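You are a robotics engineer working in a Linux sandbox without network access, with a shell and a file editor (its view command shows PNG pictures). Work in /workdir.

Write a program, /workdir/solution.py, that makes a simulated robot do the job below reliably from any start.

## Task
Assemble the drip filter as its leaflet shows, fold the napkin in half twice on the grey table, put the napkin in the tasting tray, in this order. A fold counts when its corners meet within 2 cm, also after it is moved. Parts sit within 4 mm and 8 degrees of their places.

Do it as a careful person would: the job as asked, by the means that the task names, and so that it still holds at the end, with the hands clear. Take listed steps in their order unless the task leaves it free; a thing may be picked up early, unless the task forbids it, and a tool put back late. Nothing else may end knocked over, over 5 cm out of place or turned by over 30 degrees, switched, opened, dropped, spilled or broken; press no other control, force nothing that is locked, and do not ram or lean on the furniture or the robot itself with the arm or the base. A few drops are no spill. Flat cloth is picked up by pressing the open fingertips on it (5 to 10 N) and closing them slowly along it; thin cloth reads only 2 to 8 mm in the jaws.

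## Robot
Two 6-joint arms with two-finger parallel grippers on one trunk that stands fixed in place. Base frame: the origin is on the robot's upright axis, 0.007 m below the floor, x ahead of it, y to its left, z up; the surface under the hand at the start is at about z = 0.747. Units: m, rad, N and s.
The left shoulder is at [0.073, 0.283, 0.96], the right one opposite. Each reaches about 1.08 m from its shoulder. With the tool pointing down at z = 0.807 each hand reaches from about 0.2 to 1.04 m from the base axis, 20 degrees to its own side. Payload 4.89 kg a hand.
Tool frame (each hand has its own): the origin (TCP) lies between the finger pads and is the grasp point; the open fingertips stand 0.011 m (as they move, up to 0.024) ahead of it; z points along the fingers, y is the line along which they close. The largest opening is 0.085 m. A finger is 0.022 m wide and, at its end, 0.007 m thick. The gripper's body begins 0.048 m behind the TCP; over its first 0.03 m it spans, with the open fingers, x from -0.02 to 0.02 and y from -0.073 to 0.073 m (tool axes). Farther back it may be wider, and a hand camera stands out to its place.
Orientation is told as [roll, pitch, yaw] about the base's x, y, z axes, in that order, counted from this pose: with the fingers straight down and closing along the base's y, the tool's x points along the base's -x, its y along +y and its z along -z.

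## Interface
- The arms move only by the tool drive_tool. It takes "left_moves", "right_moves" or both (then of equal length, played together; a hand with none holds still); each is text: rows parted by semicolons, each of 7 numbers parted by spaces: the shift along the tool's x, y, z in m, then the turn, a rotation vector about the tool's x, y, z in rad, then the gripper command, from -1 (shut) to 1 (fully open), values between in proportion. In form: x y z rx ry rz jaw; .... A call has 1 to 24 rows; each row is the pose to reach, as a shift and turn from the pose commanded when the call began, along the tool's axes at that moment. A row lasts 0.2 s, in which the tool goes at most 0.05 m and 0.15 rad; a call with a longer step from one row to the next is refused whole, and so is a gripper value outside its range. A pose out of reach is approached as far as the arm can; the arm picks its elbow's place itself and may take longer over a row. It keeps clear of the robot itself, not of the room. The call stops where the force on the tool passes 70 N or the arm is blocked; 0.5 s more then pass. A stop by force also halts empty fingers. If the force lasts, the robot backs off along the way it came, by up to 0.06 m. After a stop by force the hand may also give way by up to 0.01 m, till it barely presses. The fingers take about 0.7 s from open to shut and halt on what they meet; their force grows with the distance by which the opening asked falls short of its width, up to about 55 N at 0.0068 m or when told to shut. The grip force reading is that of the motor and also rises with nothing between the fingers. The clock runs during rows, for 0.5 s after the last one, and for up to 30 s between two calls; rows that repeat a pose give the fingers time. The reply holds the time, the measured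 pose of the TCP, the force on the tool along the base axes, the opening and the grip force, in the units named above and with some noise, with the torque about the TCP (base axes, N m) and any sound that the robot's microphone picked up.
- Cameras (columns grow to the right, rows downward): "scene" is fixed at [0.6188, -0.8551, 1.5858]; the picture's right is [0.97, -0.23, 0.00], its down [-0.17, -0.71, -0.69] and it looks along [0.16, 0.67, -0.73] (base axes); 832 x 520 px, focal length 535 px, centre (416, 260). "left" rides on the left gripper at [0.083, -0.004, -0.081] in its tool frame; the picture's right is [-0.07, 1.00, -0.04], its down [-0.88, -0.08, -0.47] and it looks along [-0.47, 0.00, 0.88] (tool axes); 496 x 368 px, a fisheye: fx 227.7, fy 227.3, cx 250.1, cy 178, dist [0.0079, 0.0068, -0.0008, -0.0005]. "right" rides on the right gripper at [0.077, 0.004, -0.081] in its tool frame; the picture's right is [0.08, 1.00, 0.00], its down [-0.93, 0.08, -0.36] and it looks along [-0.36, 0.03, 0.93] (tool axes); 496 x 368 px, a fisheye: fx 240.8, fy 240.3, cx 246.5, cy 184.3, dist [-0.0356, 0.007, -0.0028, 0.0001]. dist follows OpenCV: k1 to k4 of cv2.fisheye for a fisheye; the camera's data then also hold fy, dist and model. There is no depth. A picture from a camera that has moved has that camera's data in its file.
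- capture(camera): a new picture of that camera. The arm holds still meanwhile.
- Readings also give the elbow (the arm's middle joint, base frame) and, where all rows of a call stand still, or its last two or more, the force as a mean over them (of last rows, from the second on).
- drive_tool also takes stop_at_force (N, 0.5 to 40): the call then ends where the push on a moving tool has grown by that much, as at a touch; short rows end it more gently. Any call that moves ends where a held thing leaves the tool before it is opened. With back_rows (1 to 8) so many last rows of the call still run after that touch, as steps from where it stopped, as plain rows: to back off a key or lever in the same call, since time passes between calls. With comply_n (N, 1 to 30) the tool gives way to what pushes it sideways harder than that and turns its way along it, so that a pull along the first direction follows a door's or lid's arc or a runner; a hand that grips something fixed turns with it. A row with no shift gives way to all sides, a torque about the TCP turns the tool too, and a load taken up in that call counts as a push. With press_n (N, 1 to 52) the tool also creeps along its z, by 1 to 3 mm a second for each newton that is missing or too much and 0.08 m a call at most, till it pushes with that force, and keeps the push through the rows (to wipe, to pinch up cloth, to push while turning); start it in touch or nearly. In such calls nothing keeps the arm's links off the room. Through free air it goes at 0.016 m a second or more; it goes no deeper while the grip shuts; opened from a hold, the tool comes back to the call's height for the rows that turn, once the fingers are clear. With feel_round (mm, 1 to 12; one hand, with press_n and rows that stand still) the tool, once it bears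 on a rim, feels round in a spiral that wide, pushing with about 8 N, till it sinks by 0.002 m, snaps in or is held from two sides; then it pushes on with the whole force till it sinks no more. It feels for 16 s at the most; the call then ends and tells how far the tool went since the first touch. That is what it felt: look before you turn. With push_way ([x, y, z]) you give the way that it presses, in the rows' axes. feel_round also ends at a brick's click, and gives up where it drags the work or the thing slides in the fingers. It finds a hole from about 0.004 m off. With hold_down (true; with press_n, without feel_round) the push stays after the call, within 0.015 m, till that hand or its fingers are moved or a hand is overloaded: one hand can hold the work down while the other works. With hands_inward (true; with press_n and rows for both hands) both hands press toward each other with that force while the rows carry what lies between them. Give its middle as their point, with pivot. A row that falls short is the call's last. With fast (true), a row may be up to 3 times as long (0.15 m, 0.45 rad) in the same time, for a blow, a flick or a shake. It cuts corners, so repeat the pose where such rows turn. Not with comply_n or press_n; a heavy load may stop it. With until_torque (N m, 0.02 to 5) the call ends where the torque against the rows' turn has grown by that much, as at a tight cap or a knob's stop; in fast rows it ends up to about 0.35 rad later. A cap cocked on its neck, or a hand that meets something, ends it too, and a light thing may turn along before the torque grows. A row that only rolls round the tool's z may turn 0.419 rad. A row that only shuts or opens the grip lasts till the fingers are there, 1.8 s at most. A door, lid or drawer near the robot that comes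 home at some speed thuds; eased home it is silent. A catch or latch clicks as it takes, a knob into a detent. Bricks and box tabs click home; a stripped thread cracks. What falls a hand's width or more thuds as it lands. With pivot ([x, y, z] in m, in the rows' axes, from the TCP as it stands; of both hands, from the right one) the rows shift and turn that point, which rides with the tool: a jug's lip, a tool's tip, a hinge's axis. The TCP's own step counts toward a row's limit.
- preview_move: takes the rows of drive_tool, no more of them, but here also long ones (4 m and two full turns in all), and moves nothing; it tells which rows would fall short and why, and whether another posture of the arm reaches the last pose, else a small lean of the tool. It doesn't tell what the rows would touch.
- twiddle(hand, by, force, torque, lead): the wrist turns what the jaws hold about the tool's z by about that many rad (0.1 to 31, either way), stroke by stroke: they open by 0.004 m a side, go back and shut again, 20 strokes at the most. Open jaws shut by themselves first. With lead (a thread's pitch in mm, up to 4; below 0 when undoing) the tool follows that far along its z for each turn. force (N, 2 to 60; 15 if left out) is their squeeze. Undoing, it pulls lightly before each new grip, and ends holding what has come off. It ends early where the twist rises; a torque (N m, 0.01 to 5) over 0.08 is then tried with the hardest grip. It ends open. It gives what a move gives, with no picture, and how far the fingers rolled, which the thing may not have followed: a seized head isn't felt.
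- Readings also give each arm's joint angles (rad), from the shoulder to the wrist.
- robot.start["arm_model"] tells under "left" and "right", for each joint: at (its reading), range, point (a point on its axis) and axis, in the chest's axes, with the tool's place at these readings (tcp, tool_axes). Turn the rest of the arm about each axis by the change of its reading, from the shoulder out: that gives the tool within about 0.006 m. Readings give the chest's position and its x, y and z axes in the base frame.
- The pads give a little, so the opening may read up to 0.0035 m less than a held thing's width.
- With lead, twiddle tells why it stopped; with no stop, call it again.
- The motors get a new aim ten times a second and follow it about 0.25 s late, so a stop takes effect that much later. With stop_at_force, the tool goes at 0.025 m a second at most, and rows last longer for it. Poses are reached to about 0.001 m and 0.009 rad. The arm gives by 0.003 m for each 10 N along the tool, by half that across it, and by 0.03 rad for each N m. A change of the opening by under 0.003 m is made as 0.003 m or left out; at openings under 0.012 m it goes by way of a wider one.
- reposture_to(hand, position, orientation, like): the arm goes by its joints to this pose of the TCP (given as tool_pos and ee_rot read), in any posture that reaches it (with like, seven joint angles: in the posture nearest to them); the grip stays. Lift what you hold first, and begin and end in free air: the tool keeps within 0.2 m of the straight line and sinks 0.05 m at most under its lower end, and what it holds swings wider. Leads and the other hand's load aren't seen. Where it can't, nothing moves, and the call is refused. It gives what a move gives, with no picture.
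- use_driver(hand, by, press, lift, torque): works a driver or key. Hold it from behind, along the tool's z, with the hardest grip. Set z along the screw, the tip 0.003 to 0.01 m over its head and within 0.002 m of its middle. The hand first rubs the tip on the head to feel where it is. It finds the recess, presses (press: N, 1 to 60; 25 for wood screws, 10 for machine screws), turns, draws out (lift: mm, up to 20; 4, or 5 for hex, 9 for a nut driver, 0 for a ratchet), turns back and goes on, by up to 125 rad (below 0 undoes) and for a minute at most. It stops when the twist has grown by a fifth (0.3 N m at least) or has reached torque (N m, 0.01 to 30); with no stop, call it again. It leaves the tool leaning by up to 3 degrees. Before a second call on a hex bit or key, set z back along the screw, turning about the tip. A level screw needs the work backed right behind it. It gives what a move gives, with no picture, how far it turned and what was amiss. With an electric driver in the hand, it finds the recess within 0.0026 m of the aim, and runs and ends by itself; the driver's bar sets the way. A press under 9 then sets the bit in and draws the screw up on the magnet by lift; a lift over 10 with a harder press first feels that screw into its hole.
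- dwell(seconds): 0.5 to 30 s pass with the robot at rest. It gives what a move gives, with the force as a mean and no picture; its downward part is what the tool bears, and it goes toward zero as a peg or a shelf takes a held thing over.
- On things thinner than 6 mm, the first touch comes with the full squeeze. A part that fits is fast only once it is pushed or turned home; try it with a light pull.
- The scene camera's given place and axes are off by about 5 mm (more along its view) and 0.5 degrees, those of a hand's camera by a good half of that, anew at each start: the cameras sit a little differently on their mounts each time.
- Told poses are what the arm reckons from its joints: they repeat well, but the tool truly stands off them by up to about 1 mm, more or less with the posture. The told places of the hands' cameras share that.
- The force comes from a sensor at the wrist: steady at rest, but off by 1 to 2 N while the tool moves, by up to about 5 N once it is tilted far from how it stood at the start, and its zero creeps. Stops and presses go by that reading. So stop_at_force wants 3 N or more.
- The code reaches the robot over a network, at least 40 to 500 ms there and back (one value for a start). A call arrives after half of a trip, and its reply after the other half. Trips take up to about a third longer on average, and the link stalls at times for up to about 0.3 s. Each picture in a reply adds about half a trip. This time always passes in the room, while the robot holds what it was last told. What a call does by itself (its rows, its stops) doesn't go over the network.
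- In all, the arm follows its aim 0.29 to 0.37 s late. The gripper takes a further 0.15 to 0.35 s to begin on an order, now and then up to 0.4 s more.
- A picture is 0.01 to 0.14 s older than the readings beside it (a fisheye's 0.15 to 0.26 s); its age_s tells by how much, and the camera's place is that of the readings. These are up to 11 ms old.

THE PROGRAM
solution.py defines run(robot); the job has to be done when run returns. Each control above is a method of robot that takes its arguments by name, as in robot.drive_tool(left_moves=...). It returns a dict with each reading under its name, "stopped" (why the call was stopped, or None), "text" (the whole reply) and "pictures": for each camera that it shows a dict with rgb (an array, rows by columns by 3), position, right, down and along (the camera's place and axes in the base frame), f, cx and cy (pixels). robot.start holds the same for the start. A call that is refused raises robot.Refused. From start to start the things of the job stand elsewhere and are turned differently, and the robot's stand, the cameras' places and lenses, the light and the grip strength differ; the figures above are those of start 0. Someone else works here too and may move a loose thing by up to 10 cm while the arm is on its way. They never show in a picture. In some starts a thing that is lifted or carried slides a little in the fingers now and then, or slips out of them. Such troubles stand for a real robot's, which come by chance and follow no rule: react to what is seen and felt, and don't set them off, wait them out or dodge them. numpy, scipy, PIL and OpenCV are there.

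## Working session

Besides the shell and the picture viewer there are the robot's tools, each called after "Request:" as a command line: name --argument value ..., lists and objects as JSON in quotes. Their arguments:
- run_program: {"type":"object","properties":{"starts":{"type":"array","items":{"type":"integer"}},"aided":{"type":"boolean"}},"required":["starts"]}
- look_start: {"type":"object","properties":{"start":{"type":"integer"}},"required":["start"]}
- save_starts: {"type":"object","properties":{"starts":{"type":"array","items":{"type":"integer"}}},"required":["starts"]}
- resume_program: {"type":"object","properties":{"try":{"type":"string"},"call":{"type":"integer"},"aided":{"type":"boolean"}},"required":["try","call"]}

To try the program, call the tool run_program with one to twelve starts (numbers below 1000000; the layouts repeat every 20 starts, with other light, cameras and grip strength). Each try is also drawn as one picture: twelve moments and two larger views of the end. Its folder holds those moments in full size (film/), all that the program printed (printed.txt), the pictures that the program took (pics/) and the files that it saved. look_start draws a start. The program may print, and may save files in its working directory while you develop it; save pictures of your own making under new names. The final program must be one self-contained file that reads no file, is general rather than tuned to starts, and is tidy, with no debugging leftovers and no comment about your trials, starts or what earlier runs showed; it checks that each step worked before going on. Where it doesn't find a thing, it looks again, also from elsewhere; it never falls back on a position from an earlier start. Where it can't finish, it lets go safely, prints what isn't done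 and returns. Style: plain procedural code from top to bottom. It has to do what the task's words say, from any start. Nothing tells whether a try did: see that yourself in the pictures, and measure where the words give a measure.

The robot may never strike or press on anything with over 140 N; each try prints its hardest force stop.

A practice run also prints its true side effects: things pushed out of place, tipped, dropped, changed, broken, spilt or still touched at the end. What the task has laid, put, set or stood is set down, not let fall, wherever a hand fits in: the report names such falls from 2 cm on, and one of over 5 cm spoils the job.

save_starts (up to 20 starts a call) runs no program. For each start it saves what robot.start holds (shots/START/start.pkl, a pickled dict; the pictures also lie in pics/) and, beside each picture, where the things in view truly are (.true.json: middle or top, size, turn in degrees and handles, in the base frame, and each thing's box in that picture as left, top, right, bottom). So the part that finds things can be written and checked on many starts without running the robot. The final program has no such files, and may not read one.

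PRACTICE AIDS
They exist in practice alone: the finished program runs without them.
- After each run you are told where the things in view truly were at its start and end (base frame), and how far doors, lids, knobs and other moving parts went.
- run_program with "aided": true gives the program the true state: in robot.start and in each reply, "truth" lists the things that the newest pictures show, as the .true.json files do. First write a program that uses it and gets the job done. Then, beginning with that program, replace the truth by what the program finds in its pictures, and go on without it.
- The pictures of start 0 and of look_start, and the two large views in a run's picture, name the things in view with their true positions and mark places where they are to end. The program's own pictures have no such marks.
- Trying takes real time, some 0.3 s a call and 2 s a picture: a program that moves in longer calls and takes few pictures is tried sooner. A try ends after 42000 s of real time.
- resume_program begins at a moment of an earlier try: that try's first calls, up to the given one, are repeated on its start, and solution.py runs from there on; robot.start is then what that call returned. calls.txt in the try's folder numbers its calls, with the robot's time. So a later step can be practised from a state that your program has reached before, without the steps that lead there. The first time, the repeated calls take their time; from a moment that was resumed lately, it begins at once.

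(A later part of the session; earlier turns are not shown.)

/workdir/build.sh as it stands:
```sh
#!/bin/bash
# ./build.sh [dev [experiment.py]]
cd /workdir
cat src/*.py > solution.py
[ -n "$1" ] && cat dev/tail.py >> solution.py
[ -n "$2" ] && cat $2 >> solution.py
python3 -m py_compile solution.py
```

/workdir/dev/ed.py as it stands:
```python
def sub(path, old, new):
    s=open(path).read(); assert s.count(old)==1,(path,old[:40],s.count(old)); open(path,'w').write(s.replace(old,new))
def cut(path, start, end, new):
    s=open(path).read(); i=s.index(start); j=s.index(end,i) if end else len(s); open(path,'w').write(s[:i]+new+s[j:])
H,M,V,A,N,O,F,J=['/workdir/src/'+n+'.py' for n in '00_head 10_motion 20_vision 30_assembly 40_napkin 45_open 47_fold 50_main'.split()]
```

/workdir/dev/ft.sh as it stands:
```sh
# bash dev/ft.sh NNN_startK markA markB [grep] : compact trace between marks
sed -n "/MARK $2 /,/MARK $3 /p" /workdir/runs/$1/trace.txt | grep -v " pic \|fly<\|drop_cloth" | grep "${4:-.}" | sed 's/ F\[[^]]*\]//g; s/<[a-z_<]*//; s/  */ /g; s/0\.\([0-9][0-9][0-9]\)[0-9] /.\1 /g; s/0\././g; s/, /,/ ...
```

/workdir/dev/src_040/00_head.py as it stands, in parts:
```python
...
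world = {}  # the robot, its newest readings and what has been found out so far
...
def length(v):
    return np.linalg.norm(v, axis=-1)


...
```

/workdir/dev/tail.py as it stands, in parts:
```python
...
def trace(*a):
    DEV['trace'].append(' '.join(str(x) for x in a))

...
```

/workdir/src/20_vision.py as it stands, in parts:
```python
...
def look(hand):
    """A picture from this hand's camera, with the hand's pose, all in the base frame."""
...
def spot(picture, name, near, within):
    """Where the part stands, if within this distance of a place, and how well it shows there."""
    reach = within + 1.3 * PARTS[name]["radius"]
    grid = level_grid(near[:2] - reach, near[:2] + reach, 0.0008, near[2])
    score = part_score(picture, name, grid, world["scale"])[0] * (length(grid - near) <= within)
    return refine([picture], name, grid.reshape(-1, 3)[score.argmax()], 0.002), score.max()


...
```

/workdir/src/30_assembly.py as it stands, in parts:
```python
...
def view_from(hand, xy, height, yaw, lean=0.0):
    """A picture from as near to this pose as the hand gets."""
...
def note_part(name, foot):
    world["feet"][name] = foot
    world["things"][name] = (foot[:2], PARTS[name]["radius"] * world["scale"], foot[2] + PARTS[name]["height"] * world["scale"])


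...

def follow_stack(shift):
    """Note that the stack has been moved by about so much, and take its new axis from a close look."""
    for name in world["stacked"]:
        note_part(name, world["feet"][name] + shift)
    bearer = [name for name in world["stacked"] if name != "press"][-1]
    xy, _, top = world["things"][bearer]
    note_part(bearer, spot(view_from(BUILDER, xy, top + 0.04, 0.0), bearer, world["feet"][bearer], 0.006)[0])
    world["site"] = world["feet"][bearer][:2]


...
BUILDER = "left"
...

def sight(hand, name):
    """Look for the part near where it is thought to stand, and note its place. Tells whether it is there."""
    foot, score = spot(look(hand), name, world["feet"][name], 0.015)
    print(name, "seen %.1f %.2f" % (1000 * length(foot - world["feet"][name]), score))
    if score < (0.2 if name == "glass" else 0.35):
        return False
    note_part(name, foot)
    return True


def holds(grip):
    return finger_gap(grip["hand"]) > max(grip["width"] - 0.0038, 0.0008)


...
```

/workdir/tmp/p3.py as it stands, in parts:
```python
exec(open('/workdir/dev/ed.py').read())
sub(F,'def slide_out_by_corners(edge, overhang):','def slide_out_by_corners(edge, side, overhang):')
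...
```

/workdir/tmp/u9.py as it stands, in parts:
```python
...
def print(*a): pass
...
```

```bash
cd /workdir && cat > tmp/p4.py <<'E'
exec(open('/workdir/dev/ed.py').read())
cut(A,'def sight(hand, name):','def holds(grip):','')
sub(A,'def follow_stack(shift):','''def sight(picture, name):
    """Look for the part near where it is thought to stand, and note its place. Tells whether it is there."""
    foot, score = spot(picture, name, world["feet"][name], 0.015)
    print(name, "seen %.1f %.2f" % (1000 * length(foot - world["feet"][name]), score))
    if score < (0.2 if name == "glass" else 0.35):
        return False
    note_part(name, foot)
    return True


def follow_stack(shift):''')
sub(A,'''note_part(bearer, spot(view_from(BUILDER, xy, top + 0.04, 0.0), bearer, world["feet"][bearer], 0.006)[0])''','sight(view_from(BUILDER, xy, top + 0.04, 0.0), bearer)')
s=open(A).read().replace('sight(hand, name)','sight(look(hand), name)'); open(A,'w').write(s)
E
python3 tmp/p4.py && ./build.sh dev && python3 tmp/t7.py 2>&1 | tail -5 | sed 's/np.float64//g'| cut -c1-200; cp -r src dev/src_041
```

```text
(0, 0) [((0.0), (0.68)), ((0.0), (0.68)), ((0.0), (0.68))]
(0.03, 0) [((0.08), (0.52)), ((0.08), (0.52)), ((0.08), (0.52))]
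(0.07, 0) [((0.24), (0.2)), ((0.24), (0.2)), ((0.24), (0.2))]
(0, -0.1) [((0.08), (0.52)), ((0.08), (0.52)), ((0.08), (0.52))]
040_start62 {'room': (0.03, 'view_froml'), 'arms': (0.379, 'park'), 'spare': (0.015, 'view_froml')}
```

Request:
run_program --starts '[59,62,67,71,72,73,74,75,76,77,78,79]' --aided true

```text
start 59: the program ran to its end; ended at 790 s after 320 calls; force stops 0; side effects: none; picture: runs/041_start59/film.png
truly, at the start (base frame, m): coaster middle [0.823, 0.174, 0.74], turned -86.0 degrees; tasting glass middle [0.92, 0.035, 0.775], turned -48.0 degrees; filter plate middle [0.95, 0.299, 0.742], turned 100.0 degrees; filter cup middle [0.682, 0.208, 0.76], turned 92.0 degrees; filter press middle [0.676, 0.314, 0.754], turned -9.0 degrees; filter lid middle [0.747, 0.312, 0.748], turned -76.0 degrees; napkin middle [0.823, -0.111, 0.75], its own corners [[0.788, -0.073, 0.733], [0.852, -0.089, 0.779], [0.944, -0.068, 0.733], [0.753, -0.204, 0.733]], 32% lying open; grey table top [0.96, -0.091, 0.733], turned -86.0 degrees; tasting tray top [0.822, -0.448, 0.737], turned -84.0 degrees; tower lid middle [0.644, 0.446, 0.747], turned -88.0 degrees; drip spreader middle [0.756, 0.486, 0.741], turned -62.0 degrees; water vessel middle [0.663, 0.537, 0.767], turned -117.0 degrees; coffee cylinder middle [0.918, 0.435, 0.762], turned -83.0 degrees; ceramic filter middle [0.785, 0.566, 0.772], turned -99.0 degrees; tower pillar middle [0.724, 0.616, 0.765], turned -83.0 degrees; drip flask middle [0.905, 0.57, 0.764], turned -86.0 degrees
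truly, at the end (base frame, m): coaster middle [0.868, 0.304, 0.74], turned -99.0 degrees; tasting glass middle [0.868, 0.303, 0.781], turned 128.0 degrees; filter plate middle [0.868, 0.303, 0.826], turned 98.0 degrees; filter cup middle [0.868, 0.304, 0.852], turned 103.0 degrees; filter lid middle [0.867, 0.304, 0.887], turned -53.0 degrees; napkin middle [0.824, -0.454, 0.742], its own corners [[0.75, -0.536, 0.739], [0.754, -0.536, 0.743], [0.756, -0.536, 0.747], [0.757, -0.541, 0.738]], 26% lying open; grey table top [0.96, -0.091, 0.733], turned -86.0 degrees; tasting tray top [0.822, -0.448, 0.737], turned -84.0 degrees; water vessel middle [0.663, 0.537, 0.767], turned -117.0 degrees; tower lid middle [0.644, 0.446, 0.747], turned -88.0 degrees; knurled dome nut middle [0.588, 0.646, 0.744], turned -68.0 degrees; knurled dome nut middle [0.638, 0.676, 0.744], turned -135.0 degrees; tower pillar middle [0.724, 0.616, 0.765], turned -83.0 degrees; drip spreader middle [0.756, 0.486, 0.741], turned -62.0 degrees; tower pillar middle [0.692, 0.706, 0.765], turned -70.0 degrees

start 62: the program ran to its end; ended at 1149 s after 550 calls; force stops 0; side effects: none; picture: runs/041_start62/film.png
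truly, at the start (base frame, m): coaster middle [0.728, 0.262, 0.757], turned 108.0 degrees; tasting glass middle [0.911, 0.255, 0.79], turned 14.0 degrees; filter plate middle [0.698, 0.031, 0.759], turned -64.0 degrees; filter cup middle [0.795, -0.025, 0.776], turned 76.0 degrees; filter press middle [0.748, 0.126, 0.771], turned 48.0 degrees; filter lid middle [0.919, 0.13, 0.764], turned -104.0 degrees; napkin middle [0.893, -0.13, 0.769], its own corners [[0.887, -0.081, 0.75], [0.928, -0.029, 0.762], [0.98, -0.127, 0.75], [0.771, -0.206, 0.75]], 25% lying open; grey table top [1.002, -0.096, 0.75], turned -82.0 degrees; tasting tray top [0.925, -0.434, 0.755], turned -84.0 degrees; tower lid middle [0.699, 0.409, 0.764], turned -33.0 degrees; tasting tray middle [0.925, -0.434, 0.763], turned -84.0 degrees; coffee cylinder middle [0.829, 0.41, 0.776], turned -52.0 degrees
truly, at the end (base frame, m): coaster middle [0.891, 0.285, 0.757], turned 78.0 degrees; tasting glass middle [0.891, 0.285, 0.797], turned 16.0 degrees; filter plate middle [0.891, 0.285, 0.84], turned -42.0 degrees; filter cup middle [0.891, 0.285, 0.865], turned 97.0 degrees; filter lid middle [0.891, 0.285, 0.9], turned -92.0 degrees; napkin middle [0.923, -0.435, 0.759], its own corners [[0.858, -0.515, 0.762], [0.855, -0.519, 0.766], [0.849, -0.523, 0.757], [0.852, -0.514, 0.766]], 26% lying open; grey table top [1.002, -0.096, 0.75], turned -82.0 degrees; tasting tray top [0.925, -0.434, 0.755], turned -84.0 degrees; tower lid middle [0.699, 0.409, 0.764], turned -33.0 degrees; drip spreader middle [0.778, 0.475, 0.758], turned -97.0 degrees; ceramic filter middle [0.786, 0.552, 0.788], turned -25.0 degrees

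start 67: the program ran to its end; ended at 521 s after 260 calls; force stops 0; side effects: napkin on the floor; picture: runs/041_start67/film.png
truly, at the start (base frame, m): coaster middle [0.887, 0.069, 0.749], turned -96.0 degrees; tasting glass middle [0.992, 0.064, 0.782], turned -115.0 degrees; filter plate middle [0.845, -0.058, 0.751], turned -69.0 degrees; filter cup middle [0.641, -0.002, 0.768], turned -54.0 degrees; filter press middle [0.789, 0.075, 0.763], turned -126.0 degrees; filter lid middle [0.67, 0.193, 0.757], turned -100.0 degrees; napkin middle [0.755, -0.27, 0.757], its own corners [[0.724, -0.227, 0.744], [0.793, -0.176, 0.744], [0.845, -0.302, 0.749], [0.653, -0.339, 0.744]], 35% lying open; grey table top [0.885, -0.265, 0.743], turned -100.0 degrees; tasting tray top [0.646, -0.56, 0.748], turned -99.0 degrees; tasting tray middle [0.646, -0.56, 0.756], turned -99.0 degrees; tower lid middle [0.76, 0.337, 0.757], turned -131.0 degrees
truly, at the end (base frame, m): coaster middle [0.886, 0.145, 0.749], turned -95.0 degrees; tasting glass middle [0.886, 0.146, 0.788], turned -112.0 degrees; filter plate middle [0.886, 0.146, 0.829], turned -56.0 degrees; filter cup middle [0.886, 0.147, 0.853], turned -36.0 degrees; filter lid middle [0.886, 0.147, 0.886], turned -97.0 degrees; napkin middle [0.561, 0.015, 0.015], its own corners [[0.595, -0.011, 0.005], [0.478, 0.011, 0.011], [0.473, 0.075, 0.01], [0.598, 0.078, 0.013]], 20% lying open; grey table top [0.885, -0.265, 0.743], turned -100.0 degrees; tasting tray top [0.646, -0.56, 0.748], turned -99.0 degrees; tasting tray middle [0.646, -0.56, 0.756], turned -99.0 degrees; water vessel middle [0.735, 0.454, 0.778], turned -80.0 degrees; knurled dome nut middle [0.755, 0.594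, 0.754], turned -67.0 degrees; knurled dome nut middle [0.774, 0.546, 0.754], turned -90.0 degrees
Giving up: the napkin isn't to be seen

start 71: the program ran to its end; ended at 1854 s after 732 calls; force stops 0; side effects: none; picture: runs/041_start71/film.png
truly, at the start (base frame, m): coaster middle [0.768, 0.064, 0.745], turned -161.0 degrees; tasting glass middle [0.99, 0.015, 0.779], turned 51.0 degrees; filter plate middle [0.74, 0.241, 0.748], turned -29.0 degrees; filter cup middle [0.689, 0.339, 0.765], turned 165.0 degrees; filter press middle [0.945, 0.263, 0.76], turned -156.0 degrees; filter lid middle [0.623, 0.19, 0.753], turned -141.0 degrees; napkin middle [0.804, -0.148, 0.755], its own corners [[0.773, -0.103, 0.739], [0.775, -0.062, 0.762], [0.919, -0.159, 0.739], [0.74, -0.248, 0.739]], 33% lying open; grey table top [0.955, -0.055, 0.739], turned -79.0 degrees; tasting tray top [0.863, -0.426, 0.744], turned -67.0 degrees; tower lid middle [0.563, 0.443, 0.753], turned -86.0 degrees; coffee cylinder middle [0.775, 0.445, 0.768], turned -81.0 degrees; drip spreader middle [0.708, 0.497, 0.748], turned -37.0 degrees; water vessel middle [0.621, 0.543, 0.774], turned -102.0 degrees; tasting tray middle [0.863, -0.426, 0.754], turned -67.0 degrees; ceramic filter middle [0.724, 0.576, 0.777], turned -39.0 degrees; tower pillar middle [0.634, 0.628, 0.769], turned -56.0 degrees
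truly, at the end (base frame, m): coaster middle [0.821, 0.336, 0.745], turned -175.0 degrees; tasting glass middle [0.82, 0.336, 0.786], turned 67.0 degrees; filter plate middle [0.821, 0.337, 0.829], turned -21.0 degrees; filter cup middle [0.821, 0.338, 0.854], turned -147.0 degrees; filter lid middle [0.821, 0.338, 0.889], turned -125.0 degrees; napkin middle [0.882, -0.415, 0.749], its own corners [[0.818, -0.504, 0.747], [0.829, -0.504, 0.748], [0.823, -0.506, 0.745], [0.824, -0.51, 0.746]], 25% lying open; grey table top [0.955, -0.055, 0.739], turned -79.0 degrees; tasting tray top [0.876, -0.408, 0.744], turned -70.0 degrees; tower lid middle [0.563, 0.443, 0.753], turned -86.0 degrees; water vessel middle [0.621, 0.543, 0.774], turned -102.0 degrees; knurled dome nut middle [0.51, 0.603, 0.75], turned -107.0 degrees; tower pillar middle [0.634, 0.628, 0.769], turned -56.0 degrees; knurled dome nut middle [0.55, 0.685, 0.75], turned -109.0 degrees; tower pillar middle [0.581, 0.725, 0.769], turned -66.0 degrees; drip spreader middle [0.708, 0.497, 0.748], turned -37.0 degrees; ceramic filter middle [0.724, 0.576, 0.777], turned -39.0 degrees

start 72: the program ran to its end; ended at 1481 s after 559 calls; force stops 0; side effects: none; picture: runs/041_start72/film.png
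truly, at the start (base frame, m): coaster middle [0.901, 0.272, 0.75], turned 86.0 degrees; tasting glass middle [0.798, 0.341, 0.781], turned -106.0 degrees; filter plate middle [0.713, 0.214, 0.752], turned 85.0 degrees; filter cup middle [0.636, 0.328, 0.768], turned 109.0 degrees; filter press middle [0.618, 0.129, 0.763], turned -104.0 degrees; filter lid middle [0.835, 0.143, 0.757], turned 88.0 degrees; napkin middle [0.843, -0.033, 0.76], its own corners [[0.808, 0.007, 0.745], [0.862, 0.06, 0.76], [1.002, -0.012, 0.745], [0.811, -0.127, 0.745]], 36% lying open; grey table top [0.949, -0.017, 0.744], turned -84.0 degrees; tasting tray top [0.833, -0.365, 0.749], turned -84.0 degrees; knurled dome nut middle [0.563, 0.751, 0.756], turned -101.0 degrees; tasting tray middle [0.833, -0.365, 0.758], turned -84.0 degrees; knurled dome nut middle [0.647, 0.699, 0.756], turned -37.0 degrees; water vessel middle [0.689, 0.628, 0.781], turned -51.0 degrees; tower lid middle [0.648, 0.471, 0.758], turned -123.0 degrees; tower pillar middle [0.682, 0.766, 0.773], turned -109.0 degrees; tower pillar middle [0.711, 0.688, 0.773], turned -82.0 degrees
truly, at the end (base frame, m): coaster middle [0.848, 0.376, 0.75], turned 57.0 degrees; tasting glass middle [0.848, 0.377, 0.786], turned -94.0 degrees; filter plate middle [0.848, 0.376, 0.825], turned 80.0 degrees; filter cup middle [0.848, 0.377, 0.848], turned 116.0 degrees; filter lid middle [0.848, 0.377, 0.879], turned 102.0 degrees; napkin middle [0.832, -0.37, 0.753], its own corners [[0.765, -0.453, 0.761], [0.755, -0.45, 0.75], [0.756, -0.443, 0.75], [0.761, -0.445, 0.75]], 26% lying open; grey table top [0.949, -0.017, 0.744], turned -84.0 degrees; tasting tray top [0.833, -0.365, 0.749], turned -84.0 degrees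; tower lid middle [0.648, 0.471, 0.758], turned -123.0 degrees

start 73: the program ran to its end; ended at 268 s after 146 calls; force stops 0; side effects: none; picture: runs/041_start73/film.png
truly, at the start (base frame, m): coaster middle [0.932, 0.272, 0.749], turned -153.0 degrees; tasting glass middle [0.803, 0.236, 0.781], turned -20.0 degrees; filter plate middle [0.7, 0.205, 0.751], turned -18.0 degrees; filter cup middle [0.872, 0.364, 0.767], turned -135.0 degrees; filter press middle [0.903, 0.067, 0.762], turned -107.0 degrees; filter lid middle [0.729, 0.081, 0.756], turned 164.0 degrees; napkin middle [0.837, -0.096, 0.759], its own corners [[0.766, -0.083, 0.743], [0.81, 0.003, 0.749], [0.926, -0.008, 0.743], [0.82, -0.241, 0.743]], 35% lying open; grey table top [0.972, -0.067, 0.742], turned -83.0 degrees; tasting tray top [0.845, -0.427, 0.747], turned -89.0 degrees; tower lid middle [0.658, 0.511, 0.756], turned -122.0 degrees; drip spreader middle [0.757, 0.505, 0.751], turned -109.0 degrees; tasting tray middle [0.845, -0.427, 0.756], turned -89.0 degrees
truly, at the end (base frame, m): coaster middle [0.932, 0.272, 0.749], turned -153.0 degrees; tasting glass middle [0.798, 0.315, 0.781], turned -21.0 degrees; filter plate middle [0.7, 0.205, 0.751], turned -18.0 degrees; filter cup middle [0.872, 0.364, 0.767], turned -135.0 degrees; filter press middle [0.903, 0.067, 0.762], turned -107.0 degrees; filter lid middle [0.729, 0.081, 0.756], turned 164.0 degrees; napkin middle [0.837, -0.096, 0.759], its own corners [[0.766, -0.083, 0.743], [0.81, 0.003, 0.749], [0.926, -0.008, 0.743], [0.82, -0.241, 0.743]], 35% lying open; grey table top [0.972, -0.067, 0.742], turned -83.0 degrees; tasting tray top [0.845, -0.427, 0.747], turned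 -89.0 degrees; knurled dome nut middle [0.591, 0.601, 0.754], turned -29.0 degrees; tower lid middle [0.658, 0.511, 0.756], turned -122.0 degrees; tower pillar middle [0.63, 0.658, 0.774], turned -89.0 degrees; water vessel middle [0.677, 0.6, 0.778], turned -70.0 degrees; knurled dome nut middle [0.571, 0.701, 0.754], turned -86.0 degrees; tower pillar middle [0.695, 0.689, 0.774], turned -32.0 degrees; drip spreader middle [0.757, 0.505, 0.751], turned -109.0 degrees
Giving up: the coaster won't go into its place

start 74: the program ran to its end; ended at 914 s after 412 calls; force stops 0; side effects: none; picture: runs/041_start74/film.png
truly, at the start (base frame, m): coaster middle [0.881, -0.226, 0.748], turned 138.0 degrees; tasting glass middle [0.76, -0.01, 0.782], turned -103.0 degrees; filter plate middle [0.742, -0.128, 0.75], turned 108.0 degrees; filter cup middle [0.915, -0.026, 0.767], turned 76.0 degrees; filter press middle [0.602, -0.132, 0.762], turned 73.0 degrees; filter lid middle [0.678, 0.054, 0.756], turned 57.0 degrees; napkin middle [0.778, -0.384, 0.757], its own corners [[0.754, -0.337, 0.742], [0.824, -0.303, 0.742], [0.926, -0.432, 0.742], [0.661, -0.466, 0.743]], 36% lying open; grey table top [0.874, -0.406, 0.741], turned -105.0 degrees; tasting tray top [0.624, -0.686, 0.746], turned -106.0 degrees; tower lid middle [0.807, 0.181, 0.755], turned -64.0 degrees; tasting tray middle [0.624, -0.686, 0.756], turned -106.0 degrees; water vessel middle [0.789, 0.311, 0.777], turned -93.0 degrees; drip spreader middle [0.877, 0.213, 0.751], turned -141.0 degrees; coffee cylinder middle [0.933, 0.139, 0.769], turned -154.0 degrees
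truly, at the end (base frame, m): coaster middle [0.843, 0.004, 0.748], turned 144.0 degrees; tasting glass middle [0.844, 0.004, 0.788], turned -97.0 degrees; filter plate middle [0.845, 0.003, 0.831], turned 129.0 degrees; filter cup middle [0.846, 0.003, 0.856], turned 83.0 degrees; filter lid middle [0.846, 0.002, 0.891], turned 63.0 degrees; napkin middle [0.62, -0.689, 0.75], its own corners [[0.523, -0.744, 0.754], [0.528, -0.744, 0.748], [0.519, -0.737, 0.749], [0.52, -0.731, 0.747]], 26% lying open; grey table top [0.874, -0.406, 0.741], turned -105.0 degrees; tasting tray top [0.624, -0.686, 0.746], turned -106.0 degrees; tasting tray middle [0.624, -0.686, 0.756], turned -106.0 degrees

start 75: the program ran to its end; ended at 1335 s after 583 calls; force stops 0; side effects: none; picture: runs/041_start75/film.png
truly, at the start (base frame, m): coaster middle [0.943, -0.202, 0.746], turned -153.0 degrees; tasting glass middle [0.956, 0.063, 0.778], turned 146.0 degrees; filter plate middle [0.739, 0.052, 0.748], turned 89.0 degrees; filter cup middle [0.742, -0.25, 0.764], turned 37.0 degrees; filter press middle [0.906, -0.111, 0.759], turned -54.0 degrees; filter lid middle [0.82, -0.044, 0.754], turned -89.0 degrees; napkin middle [0.793, -0.384, 0.758], its own corners [[0.765, -0.339, 0.741], [0.889, -0.357, 0.742], [0.942, -0.401, 0.741], [0.692, -0.452, 0.741]], 29% lying open; grey table top [0.918, -0.354, 0.74], turned -96.0 degrees; tasting tray top [0.764, -0.675, 0.745], turned -96.0 degrees; tower lid middle [0.689, 0.188, 0.754], turned -54.0 degrees; tasting tray middle [0.764, -0.675, 0.755], turned -96.0 degrees; drip spreader middle [0.847, 0.242, 0.749], turned -89.0 degrees; water vessel middle [0.797, 0.318, 0.78], turned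 -80.0 degrees; coffee cylinder middle [0.947, 0.174, 0.769], turned -103.0 degrees; knurled dome nut middle [0.71, 0.374, 0.751], turned -81.0 degrees; ceramic filter middle [0.875, 0.336, 0.775], turned -153.0 degrees
truly, at the end (base frame, m): coaster middle [0.853, 0.055, 0.746], turned -143.0 degrees; tasting glass middle [0.854, 0.055, 0.783], turned 143.0 degrees; filter plate middle [0.855, 0.055, 0.823], turned 93.0 degrees; filter cup middle [0.856, 0.055, 0.847], turned -20.0 degrees; filter lid middle [0.857, 0.055, 0.878], turned -59.0 degrees; napkin middle [0.763, -0.678, 0.748], its own corners [[0.671, -0.739, 0.757], [0.677, -0.737, 0.756], [0.673, -0.74, 0.749], [0.674, -0.738, 0.755]], 26% lying open; grey table top [0.918, -0.354, 0.74], turned -96.0 degrees; tasting tray top [0.764, -0.675, 0.745], turned -96.0 degrees; knurled dome nut middle [0.697, 0.501, 0.751], turned -145.0 degrees; tower pillar middle [0.747, 0.483, 0.772], turned -73.0 degrees; knurled dome nut middle [0.71, 0.374, 0.751], turned -81.0 degrees; tower pillar middle [0.758, 0.552, 0.772], turned -137.0 degrees

start 76: the program ran to its end; ended at 1161 s after 509 calls; force stops 0; side effects: none; picture: runs/041_start76/film.png
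truly, at the start (base frame, m): coaster middle [0.922, -0.225, 0.744], turned -29.0 degrees; tasting glass middle [0.921, -0.086, 0.775], turned -28.0 degrees; filter plate middle [0.812, -0.003, 0.746], turned -39.0 degrees; filter cup middle [0.988, -0.152, 0.762], turned 72.0 degrees; filter press middle [0.768, -0.121, 0.757], turned -18.0 degrees; filter lid middle [0.72, 0.011, 0.751], turned 161.0 degrees; napkin middle [0.796, -0.433, 0.752], its own corners [[0.784, -0.375, 0.739], [0.847, -0.347, 0.744], [0.869, -0.529, 0.739], [0.671, -0.472, 0.739]], 35% lying open; grey table top [0.869, -0.397, 0.738], turned -104.0 degrees; tasting tray top [0.66, -0.696, 0.743], turned -102.0 degrees; tower lid middle [0.736, 0.25, 0.752], turned -49.0 degrees; drip spreader middle [0.868, 0.197, 0.747], turned -108.0 degrees
truly, at the end (base frame, m): coaster middle [0.832, 0.02, 0.744], turned -10.0 degrees; tasting glass middle [0.833, 0.02, 0.781], turned -13.0 degrees; filter plate middle [0.834, 0.02, 0.82], turned -37.0 degrees; filter cup middle [0.835, 0.021, 0.843], turned 90.0 degrees; filter lid middle [0.834, 0.02, 0.875], turned 167.0 degrees; napkin middle [0.658, -0.7, 0.747], its own corners [[0.561, -0.746, 0.743], [0.559, -0.751, 0.746], [0.561, -0.756, 0.748], [0.577, -0.763, 0.761]], 25% lying open; grey table top [0.869, -0.397, 0.738], turned -104.0 degrees; tasting tray top [0.66, -0.696, 0.743], turned -102.0 degrees; tasting tray middle [0.66, -0.696, 0.751], turned -102.0 degrees

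start 77: the program ran to its end; ended at 1031 s after 413 calls; force stops 0; side effects: none; picture: runs/041_start77/film.png
truly, at the start (base frame, m): coaster middle [0.651, 0.15, 0.753], turned -174.0 degrees; tasting glass middle [0.959, 0.023, 0.788], turned 73.0 degrees; filter plate middle [0.709, 0.251, 0.756], turned -118.0 degrees; filter cup middle [0.767, -0.026, 0.773], turned 8.0 degrees; filter press middle [0.85, 0.168, 0.768], turned -30.0 degrees; filter lid middle [0.67, -0.002, 0.761], turned 70.0 degrees; napkin middle [0.765, -0.22, 0.762], its own corners [[0.713, -0.196, 0.747], [0.765, -0.122, 0.747], [0.912, -0.216, 0.747], [0.707, -0.351, 0.75]], 38% lying open; grey table top [0.904, -0.205, 0.747], turned -95.0 degrees; tasting tray top [0.664, -0.512, 0.751], turned -95.0 degrees; tower lid middle [0.663, 0.388, 0.761], turned -77.0 degrees; tasting tray middle [0.664, -0.512, 0.76], turned -95.0 degrees
truly, at the end (base frame, m): coaster middle [0.877, 0.199, 0.753], turned 163.0 degrees; tasting glass middle [0.877, 0.199, 0.794], turned 79.0 degrees; filter plate middle [0.877, 0.198, 0.837], turned -119.0 degrees; filter cup middle [0.877, 0.199, 0.863], turned 25.0 degrees; filter lid middle [0.877, 0.199, 0.898], turned 90.0 degrees; napkin middle [0.662, -0.511, 0.755], its own corners [[0.571, -0.563, 0.764], [0.583, -0.582, 0.761], [0.574, -0.576, 0.755], [0.575, -0.583, 0.752]], 26% lying open; grey table top [0.904, -0.205, 0.747], turned -95.0 degrees; tasting tray top [0.664, -0.512, 0.751], turned -95.0 degrees; knurled dome nut middle [0.65, 0.558, 0.758], turned -101.0 degrees; tasting tray middle [0.664, -0.512, 0.76], turned -95.0 degrees; tower lid middle [0.663, 0.388, 0.761], turned -77.0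 degrees; water vessel middle [0.723, 0.456, 0.783], turned -67.0 degrees; tower pillar middle [0.751, 0.559, 0.775], turned -147.0 degrees; tower pillar middle [0.796, 0.549, 0.775], turned -112.0 degrees

start 78: the program ran to its end; ended at 554 s after 228 calls; force stops 1, the hardest at 126 N; side effects: none; picture: runs/041_start78/film.png
truly, at the start (base frame, m): coaster middle [0.788, -0.119, 0.752], turned 169.0 degrees; tasting glass middle [0.993, 0.135, 0.784], turned -41.0 degrees; filter plate middle [0.701, 0.132, 0.754], turned -167.0 degrees; filter cup middle [0.998, -0.025, 0.77], turned -16.0 degrees; filter press middle [0.746, 0.05, 0.765], turned 132.0 degrees; filter lid middle [0.822, 0.01, 0.759], turned 105.0 degrees; napkin middle [0.814, -0.275, 0.762], its own corners [[0.794, -0.242, 0.746], [0.853, -0.191, 0.746], [0.919, -0.271, 0.763], [0.727, -0.361, 0.746]], 25% lying open; grey table top [0.939, -0.269, 0.745], turned -94.0 degrees; tasting tray top [0.759, -0.6, 0.75], turned -103.0 degrees; tasting tray middle [0.759, -0.6, 0.758], turned -103.0 degrees; tower lid middle [0.693, 0.28, 0.759], turned -123.0 degrees
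truly, at the end (base frame, m): coaster middle [0.868, 0.132, 0.752], turned 164.0 degrees; tasting glass middle [0.869, 0.133, 0.79], turned -43.0 degrees; filter plate middle [0.869, 0.131, 0.831], turned -162.0 degrees; filter cup middle [0.869, 0.132, 0.855], turned 2.0 degrees; filter lid middle [0.869, 0.132, 0.888], turned 113.0 degrees; napkin middle [0.636, -0.264, 0.759], its own corners [[0.579, -0.213, 0.737], [0.636, -0.329, 0.746], [0.62, -0.229, 0.746], [0.655, -0.311, 0.789]], 15% lying open; grey table top [0.939, -0.269, 0.745], turned -94.0 degrees; tasting tray top [0.759, -0.6, 0.75], turned -103.0 degrees; knurled dome nut middle [0.697, 0.469, 0.756], turned -82.0 degrees; knurled dome nut middle [0.686, 0.569, 0.756], turned -59.0 degrees; water vessel middle [0.767, 0.39, 0.786], turned -57.0 degrees; tower pillar middle [0.768, 0.573, 0.775], turned -98.0 degrees; tower lid middle [0.693, 0.28, 0.759], turned -123.0 degrees; tower pillar middle [0.798, 0.532, 0.775], turned -78.0 degrees; tasting tray middle [0.759, -0.6, 0.758], turned -103.0 degrees
Giving up: the left arm was held up: stopped in row 7 (left hand): the force on the tool passed its limit at 126 N (the readings are from after the stop); the commanded pose is now the measured one

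start 79: the program ran to its end; ended at 1318 s after 510 calls; force stops 0; side effects: none; picture: runs/041_start79/film.png
truly, at the start (base frame, m): coaster middle [0.823, 0.174, 0.74], turned -86.0 degrees; tasting glass middle [0.92, 0.035, 0.775], turned -48.0 degrees; filter plate middle [0.949, 0.299, 0.742], turned 100.0 degrees; filter cup middle [0.682, 0.208, 0.76], turned 92.0 degrees; filter press middle [0.676, 0.315, 0.754], turned -9.0 degrees; filter lid middle [0.747, 0.312, 0.748], turned -76.0 degrees; napkin middle [0.823, -0.11, 0.75], its own corners [[0.788, -0.073, 0.733], [0.852, -0.088, 0.779], [0.944, -0.067, 0.733], [0.753, -0.204, 0.733]], 32% lying open; grey table top [0.96, -0.09, 0.733], turned -86.0 degrees; tasting tray top [0.822, -0.448, 0.737], turned -84.0 degrees; tower lid middle [0.644, 0.446, 0.747], turned -88.0 degrees; water vessel middle [0.663, 0.537, 0.767], turned -117.0 degrees; drip spreader middle [0.756, 0.486, 0.741], turned -62.0 degrees; tasting tray middle [0.822, -0.448, 0.746], turned -84.0 degrees; coffee cylinder middle [0.918, 0.435, 0.762], turned -83.0 degrees; ceramic filter middle [0.785, 0.566, 0.772], turned -99.0 degrees; tower pillar middle [0.724, 0.616, 0.765], turned -83.0 degrees
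truly, at the end (base frame, m): coaster middle [0.869, 0.299, 0.74], turned -101.0 degrees; tasting glass middle [0.869, 0.299, 0.781], turned 128.0 degrees; filter plate middle [0.87, 0.299, 0.826], turned 95.0 degrees; filter cup middle [0.869, 0.299, 0.852], turned 101.0 degrees; filter lid middle [0.869, 0.299, 0.888], turned -64.0 degrees; napkin middle [0.819, -0.453, 0.741], its own corners [[0.745, -0.54, 0.738], [0.748, -0.534, 0.738], [0.751, -0.537, 0.741], [0.745, -0.527, 0.742]], 27% lying open; grey table top [0.96, -0.09, 0.733], turned -86.0 degrees; tasting tray top [0.822, -0.448, 0.737], turned -84.0 degrees; tower lid middle [0.644, 0.446, 0.747], turned -88.0 degrees; drip spreader middle [0.756, 0.486, 0.741], turned -62.0 degrees
```

```bash
cd /workdir && python3 dev/res.py 041 | sed 's/high\[\([^]]\{0,30\}\)[^]]*\]/high[\1]/' | cut -c1-260
```

```text
59 790s LFFFT lost[] search0 miss0 high[0.1 0.3 0.4 0.3 0.4] cpu 20 | off 1 tilt 0 dz 0 -0 1 0 1 -0 | spread 10 tray [ 2. -6.]
62 1149s LLLLFFFFT lost['coaster'] search2 miss0 high[0.2 -0.1 0.4 2.9 2.7 2.9 2.7 2] cpu 41 | off 1 tilt 0 dz 0 1 0 0 0 1 | spread 13 tray [-2. -1.]
67 522s LLL lost['carry_edge'] search1 miss0 high[-0.1 -0.3 -0.0 0.7 0.2] cpu 30 | off 1 tilt 0 dz -1 -0 0 -0 0 0 | spread 149 tray [-184.  551.] Giving up: the napkin isn't to be seen
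71 1854s LLLLFFFFTLLLLLLFFFT lost[] search1 miss0 high[-0.1 -0.2 3.9 3.8 4.0 3.9 0.5 ] cpu 57 | off 1 tilt 0 dz -1 0 -0 -0 -0 0 | spread 11 tray [ 5. -8.]
72 1480s LLLLLFFFT lost['coaster', 'lid', 'lift_corners'] search2 miss0 high[2.4 2.6 2.8 2.5 2.5 2.5 2.3 2.] cpu 50 | off 1 tilt 0 dz -1 -2 -1 -0 -0 0 | spread 17 tray [-1. -5.]
73 268s  lost[] search0 miss0 high[] cpu 15 | off 299 tilt 0 dz -0 -6 -76 -84 -85 -126 | spread 256 tray [ 30. 330.] Giving up: the coaster won't go into its place
74 914s LLFFT lost[] search1 miss0 high[-0.0 0.6 6.7 7.2 6.8 6.9 7.0 6] cpu 27 | off 1 tilt 0 dz -0 -0 -0 -0 0 1 | spread 15 tray [-3. -4.]
75 1335s LLLLLLLLLLLLFFT lost[] search0 miss0 high[0.2 0.2 0.3 0.4 0.6] cpu 45 | off 1 tilt 0 dz -0 -1 0 1 1 0 | spread 9 tray [-1. -3.]
76 1161s LLLFFFFFT lost[] search1 miss0 high[0.1 0.5 0.3 0.7 0.4] cpu 33 | off 1 tilt 0 dz 0 0 0 -0 1 1 | spread 29 tray [-1. -4.]
77 1031s LLLLLFFT lost[] search1 miss0 high[0.9 0.0 0.6 0.9 0.7] cpu 38 | off 1 tilt 0 dz -1 0 -0 0 1 1 | spread 24 tray [-2.  1.]
78 554s LL lost[] search0 miss0 high[0.5 0.2 0.3 0.4 0.9] cpu 22 | off 2 tilt 0 dz 0 -0 0 -0 1 0 | spread 134 tray [-147.  326.] Giving up: the left arm was held up: stopped in row 7 (left hand): the force on the tool passed its limit at 126 N (the readings ar
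79 1318s LLLLLLLFFFT lost[] search1 miss0 high[-0.1 0.5 0.8 0.7 1.0] cpu 46 | off 1 tilt 0 dz 0 -0 1 0 1 1 | spread 14 tray [-3. -5.]
```

```bash
cd /workdir; bash dev/ft.sh 041_start78 lay_out1 end | cut -c1-170; tail -12 runs/041_start78/trace.txt | cut -c1-200
```

```text
MARK lay_out1 205 [[295,-247,2],[230,-248,1],[85,-361,1],[295,-544,1]]
206 glide> R [ .218 -.473 .1246] g.063 C[[295,-247,2],[230,-248,1],[85,-361,1],[295,-544,1]] 
207 glide> R [ .298 -.505 .1149] g.034 C[[295,-247,2],[230,-248,1],[85,-361,1],[295,-544,1]] 
 # closer [-5. -.5]
209 pinch> R [ .292 -.501 .0529] g.034 C[[295,-247,2],[230,-248,1],[85,-361,1],[295,-544,1]] 
210 pinch> R [ .292 -.501 .0353] g.034 C[[295,-247,2],[230,-248,1],[85,-361,1],[298,-543,2]] 
211 feel_down R [ .293 -.502 .0248] g.034 C[[295,-247,2],[230,-248,1],[85,-361,1],[308,-537,5]] touch
212 pinch> R [ .293 -.502 .0256] g.002 C[[293,-254,2],[229,-250,1],[89,-374,1],[302,-530,7]] 
213 pinch> R [ .291 -.502 .0393] g.002 C[[293,-254,2],[229,-250,1],[89,-373,1],[300,-530,21]] 
 # right pinch [ .292 -.5018] 2.0
214 glide> L [ .115 -.353 .1146] g.034 C[[293,-254,2],[229,-250,1],[89,-373,1],[300,-531,21]] 
 # closer [ 1.5 -1. ]
216 pinch> L [ .118 -.362 .0529] g.034 C[[293,-254,2],[229,-250,1],[89,-373,1],[300,-531,21]] 
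217 pinch> L [ .119 -.362 .0356] g.034 C[[293,-254,2],[229,-250,1],[89,-373,1],[300,-531,21]] 
218 feel_down L [ .119 -.362 .024 ] g.034 C[[293,-254,2],[229,-250,1],[89,-374,1],[300,-531,21]] touch
219 pinch> L [ .12 -.362 .0247] g.000 C[[284,-256,2],[221,-253,1],[102,-363,0],[300,-531,21]] 
220 pinch> L [ .118 -.362 .0405] g.000 C[[284,-256,2],[221,-253,1],[104,-358,6],[300,-531,21]] 
 # left pinch [ .119 -.3624] .8
221 lift_corners L [ .051 -.299 .3534] g.000 R [ .05 -.521 .3545] g.002 C[[48,-423,91],[42,-314,25],[43,-283,321],[35,-547,335]] 
222 carry_edge L [ .049 -.305 .3549] g.000 R [ .050 -.515 .3543] g.002 C[[52,-424,90],[40,-312,26],[43,-289,322],[35,-541,335]] 
 # Giving up: the left arm was held up: stopped in row 7 (left hand): the force on the tool passed its limit at 126 N (the readings are from after the stop); the commande
 # Not done: the napkin doesn't lie folded in the tray.
225 withdraw R [ .045 -.489 .0341] g.002 C[[-13,-438,-6],[53,-551,1],[30,-451,1],[31,-516,12]] touch
226 work_fingers R [ .044 -.489 .0345] g.017 C[[-12,-437,-7],[53,-551,1],[30,-451,1],[42,-531,23]] 
227 withdraw R [ .044 -.489 .0934] g.017 C[[-12,-439,-8],[53,-551,1],[30,-452,1],[71,-531,44]] 
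MARK end 228 [[-12,-439,-8],[53,-551,1],[30,-452,1],[71,-531,44]]
221 523s lift_corners<lay_out<wrapped L [ 0.0513 -0.2991  0.3534] g0.0004 F[0.0, 0.0, -0.1] R [ 0.05   -0.5213  0.3545] g0.0020 F[0.4, 0.0, -0.4] C[[48, -423, 91], [42, -314, 25], [43, -283, 321], [35
222 524s carry_edge<lift_corners<lay_out L [ 0.0494 -0.3051  0.3549] g0.0004 F[0.0, 0.9, -0.2] R [ 0.0504 -0.5155  0.3543] g0.0020 F[0.2, -0.1, -0.3] C[[52, -424, 90], [40, -312, 26], [43, -289, 322],
223 526s glide<fly<park L [ 0.0008 -0.2146  0.3212] g0.0264 F[-0.3, -0.5, -0.8] C[[55, -573, 109], [68, -483, 42], [57, -532, 106], [32, -519, 328]] stopped in row 7 (left hand): the force on the tool
  # Giving up: the left arm was held up: stopped in row 7 (left hand): the force on the tool passed its limit at 126 N (the readings are from after the stop); the commanded pose is now the measured on
  # Not done: the napkin doesn't lie folded in the tray.
224 532s glide<fly<park L [-0.1771  0.2465  0.3187] g0.0848 F[-0.2, -0.8, 0.0] C[[-3, -476, 86], [53, -550, 1], [20, -453, 68], [31, -519, 329]] 
225 546s withdraw<attempt R [ 0.045  -0.4894  0.0341] g0.0020 F[-0.1, -0.2, 2.4] C[[-13, -438, -6], [53, -551, 1], [30, -451, 1], [31, -516, 12]] stopped in row 8 (right hand): the force on the tool c
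226 548s work_fingers<withdraw<attempt R [ 0.0449 -0.4895  0.0345] g0.0172 F[0.3, -0.3, 1.0] C[[-12, -437, -7], [53, -551, 1], [30, -451, 1], [42, -531, 23]] 
227 549s withdraw<attempt R [ 0.0446 -0.4895  0.0934] g0.0172 F[-0.1, -0.1, -0.8] C[[-12, -439, -8], [53, -551, 1], [30, -452, 1], [71, -531, 44]] 
228 554s glide<fly<park R [-0.1118 -0.7177  0.315 ] g0.0848 F[0.5, 0.0, -0.4] C[[-12, -439, -8], [53, -551, 1], [30, -452, 1], [71, -531, 44]] 
MARK end 228 [[-12, -439, -8], [53, -551, 1], [30, -452, 1], [71, -531, 44]]
cpu 22
```

```bash
cd /workdir && bash dev/ft.sh 041_start67 lay_out2 end | cut -c1-220 | grep -v "pinch [RL]\|feel_down"
```

```text
MARK lay_out2 238 [[84,-483,1],[47,-273,1],[303,-262,1],[286,-518,13]]
239 glide> R [ .065 -.299 .1142] g.034 C[[84,-483,1],[47,-273,1],[303,-262,1],[286,-518,13]] 
 # closer [ 1.5 -.5]
241 pinch> R [ .064 -.300 .0528] g.034 C[[84,-483,1],[47,-273,1],[303,-262,1],[286,-518,13]] 
242 pinch> R [ .064 -.300 .0358] g.034 C[[84,-483,1],[47,-273,1],[303,-262,1],[286,-518,13]] 
244 pinch> R [ .064 -.3 .0252] g.002 C[[68,-470,1],[53,-282,1],[292,-257,1],[277,-514,17]] 
245 pinch> R [ .064 -.300 .0398] g.001 C[[68,-470,1],[59,-282,13],[291,-256,1],[277,-514,17]] 
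 # right pinch [ .064 -.3004] 1.5
246 drag_across R [ .063 -.300 .2242] g.001 C[[20,-391,1],[56,-284,200],[123,-224,7],[224,-452,19]] 
247 carry_edge R [ .040 -.250 .0739] g.001 C[[-18,-244,-235],[26,-237,50],[-33,-258,-195],[47,-255,-350]] 
248 carry_edge R [ .115 -.250 .0662] g.000 C[[20,-269,-738],[-96,-261,-725],[-115,-206,-734],[7,-181,-730]] stopped in row 4 (right hand): the held thing left the tool; the commanded pose is now the measured one
 # Giving up: the napkin isn't to be seen
 # Not done: the napkin doesn't lie folded in the tray.
MARK end 260 [[20,-269,-738],[-99,-268,-732],[-115,-206,-733],[8,-181,-730]]
```

```bash
cd /workdir && ls runs/041_start78/film; sed -n 221,226p runs/041_start78/calls.txt; python3 - <<'E'
import cv2,glob,numpy as np
fs=sorted(glob.glob('/workdir/runs/041_start78/film/*.png'))[-3:-1]
ims=[cv2.imread(f) for f in fs]; print(ims[0].shape)
cv2.imwrite('/workdir/tmp/a.png',np.hstack(ims))
E
```

```text
00_0s.png
01_26s.png
02_51s.png
03_95s.png
04_122s.png
05_154s.png
06_184s.png
07_230s.png
08_290s.png
09_368s.png
10_449s.png
11_554s.png
221 523.0 s drive_tool
222 524.2 s drive_tool
223 526.5 s drive_tool
224 531.7 s drive_tool
225 545.8 s drive_tool
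226 547.7 s drive_tool
(400, 640, 3)
```

View /workdir/tmp/a.png

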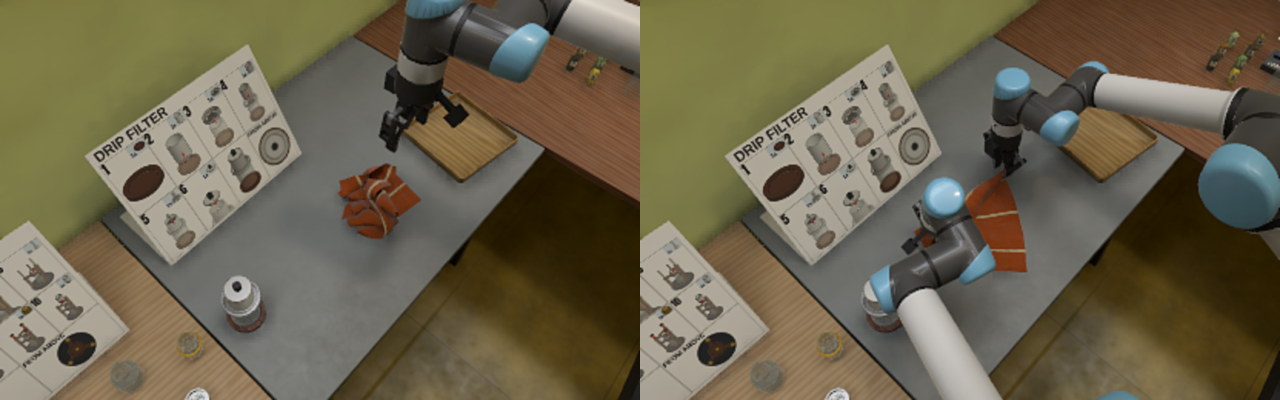

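```bash
cd /workdir && cat > tmp/v6.py <<'E'
import re,glob
for d in sorted(glob.glob('/workdir/runs/03[67]*')+glob.glob('/workdir/runs/04*')):
    tr=open(d+'/trace.txt').read()
    if 'MARK serve' not in tr: continue
    asm=re.findall(r'\d+s \S*?:(\w+)\S* .*held thing',tr[:tr.index('MARK serve')])
    tr=tr[tr.index('MARK serve'):]; g={'L':1,'R':1}; out=[]
    for l in tr.split('\n'):
        ms=re.findall(r'([LR]) \[([^]]*)\] g(\S+)',l)
        for h,p,v in ms:
            v=float(v)
            if .0006<g[h]<.006 and v<.0006 and 'pinch<' not in l:
                out.append('%s %s %s %.1f->%.1f z%.2f%s'%(l.split()[0],'<'.join(l.split()[2].split('<')[:2]),h,g[h]*1000,v*1000,float(p.split()[2]),' LEFT' if 'held thing' in l else ''))
            g[h]=v
    if out or asm: print(d[-11:],asm,*out,sep=' | ')
E
python3 tmp/v6.py; grep "#" runs/041_start73/trace.txt | tr '\n' ' ' | cut -c1-900; grep -v "pic\|#" runs/041_start73/trace.txt | sed -n 24,50p | cut -c1-140
```

```text
036_start40 | ['lid']
037_start43 | ['plate']
037_start45 | [] | 450 carry_edge<lift_corners R 1.5->0.0 z0.35
037_start46 | [] | 161 carry_edge<lift_corners L 0.7->0.5 z0.25 | 221 grip_edge<fold_over L 1.2->0.0 z0.21 LEFT | 286 carry_edge<lift_corners R 0.7->0.5 z0.35
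037_start47 | [] | 173 carry_edge<lift_corners L 4.9->0.0 z0.31 LEFT
037_start48 | [] | 246 carry_edge<lift_corners L 1.7->0.0 z0.23
037_start50 | [] | 322 carry_edge<lift_corners L 5.9->0.0 z0.15 LEFT
040_start56 | [] | 417 lift_corners<lay_out L 0.8->0.4 z0.35
040_start67 | [] | 262 grip_edge<fold_over R 1.5->0.0 z0.22
040_start70 | ['coaster'] | 237 carry_edge<lift_corners L 1.5->0.0 z0.36 LEFT
041_start62 | ['coaster']
041_start67 | [] | 248 carry_edge<drag_across R 1.1->0.4 z0.07 LEFT
041_start72 | ['coaster', 'lid']
041_start78 | [] | 221 lift_corners<lay_out L 0.8->0.4 z0.35
  # front [array([ 0.0016, -0.1994,  0.    ]), array([ 0.0013, -0.4997,  0.    ])]   # cup seen 1.3 0.74   # cup seen 0.4 0.86   # cup seen 0.4 0.70   # cup seen 0.2 0.79   # cup seen 0.3 0.70   # cup seen 0.2 0.77   # cup seen 0.3 0.72   # cup seen 0.2 0.77   # cup seen 0.1 0.74   # cup seen 0.2 0.75   # cup seen 0.2 0.71   # cup seen 0.4 0.77   # cup seen 0.1 0.74   # cup seen 0.1 0.76   # cup seen 0.3 0.72   # cup seen 0.2 0.76   # cup seen 0.1 0.72   # cup seen 0.4 0.76   # cup seen 0.5 0.75   # cup seen 0.3 0.77   # Giving up: the coaster won't go into its place   # Not done: the filter isn't assembled, and the napkin is neither folded nor in the tray. 
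MARK assemble0 33 [[145, -462, 0], [198, -381, 6], [312, -405, 0], [180, -625, 0]]
34 99s glide<fly<bring L [ 0.3001 -0.0309  0.0951] g0.0705 F[-0.4, 0.2, 1.0]  
36 100s take:cup<bring:cup<put_aside L [ 0.3    -0.031   0.0948] g0.0705 F[0.7, 0.4, 0.2]  
37 102s take:cup<bring:cup<put_aside L [ 0.3023 -0.0303  0.0851] g0.0709 F[0.0, -0.6, 16.3]  
38 103s feel_down<take:cup<bring L [ 0.3021 -0.0308  0.0853] g0.0705 F[0.0, 0.3, 0.0]  stopped in row 2 (left hand): the force on the tool c
39 104s let_go:cup<take:cup<bring L [ 0.3019 -0.0305  0.0854] g0.0705 F[0.0, 0.0, 0.3]  
40 106s work_fingers<let_go:cup<take L [ 0.302  -0.0305  0.0854] g0.0705 F[0.1, 0.1, 0.2]  
41 108s let_go:cup<take:cup<bring L [ 0.3019 -0.0303  0.1394] g0.0705 F[0.3, 0.4, 0.0]  
42 109s let_go:cup<take:cup<bring L [ 0.3019 -0.0304  0.1399] g0.0705 F[-0.1, -0.1, 0.3]  
44 112s glide<fly<bring L [ 0.3008 -0.0309  0.0934] g0.0705 F[0.6, 0.2, -0.2]  
46 114s take:cup<bring:cup<put_aside L [ 0.3007 -0.0309  0.0936] g0.0705 F[0.3, 0.4, -0.3]  
47 115s take:cup<bring:cup<put_aside L [ 0.3012 -0.0299  0.0767] g0.0705 F[0.1, -0.6, 0.6]  
48 118s feel_down<take:cup<bring L [ 0.3014 -0.0296  0.0538] g0.0705 F[0.5, 0.3, 1.0]  stopped in row 10 (left hand): the force on the tool 
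49 120s feel_down<take:cup<bring L [ 0.3008 -0.0296  0.0538] g0.0705 F[0.4, 0.5, 1.4]  stopped in row 2 (left hand): the force on the tool c
50 121s let_go:cup<take:cup<bring L [ 0.3008 -0.0298  0.0549] g0.0705 F[0.6, -0.2, 0.8]  
51 122s work_fingers<let_go:cup<take L [ 0.3008 -0.0298  0.055 ] g0.0705 F[0.5, -0.1, 1.0]  
52 124s let_go:cup<take:cup<bring L [ 0.3011 -0.0296  0.1083] g0.0705 F[0.5, 0.3, -0.2]  
53 125s let_go:cup<take:cup<bring L [ 0.301  -0.0296  0.1082] g0.0705 F[0.4, 0.3, -0.1]  
55 128s glide<fly<bring L [ 0.3006 -0.0305  0.0942] g0.0705 F[-0.5, 0.6, 0.4]  
57 130s take:cup<bring:cup<put_aside L [ 0.3006 -0.0305  0.0944] g0.0705 F[-0.5, 0.6, 0.7]  
58 131s take:cup<bring:cup<put_aside L [ 0.3011 -0.0295  0.0758] g0.0705 F[0.3, 0.0, 0.5]  
59 134s feel_down<take:cup<bring L [ 0.3015 -0.03    0.0532] g0.0705 F[0.2, 0.2, 0.9]  stopped in row 10 (left hand): the force on the tool 
60 135s feel_down<take:cup<bring L [ 0.3011 -0.03    0.0532] g0.0705 F[0.7, 0.5, 0.2]  stopped in row 2 (left hand): the force on the tool c
61 137s let_go:cup<take:cup<bring L [ 0.3013 -0.0299  0.0541] g0.0705 F[0.8, 0.6, 0.0]  
62 138s work_fingers<let_go:cup<take L [ 0.3013 -0.0299  0.054 ] g0.0705 F[0.9, 0.5, 0.0]  
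63 140s let_go:cup<take:cup<bring L [ 0.3009 -0.0298  0.1078] g0.0705 F[0.2, -0.3, -0.4]  
64 141s let_go:cup<take:cup<bring L [ 0.3009 -0.0298  0.1078] g0.0705 F[0.1, -0.2, 0.0]  
```

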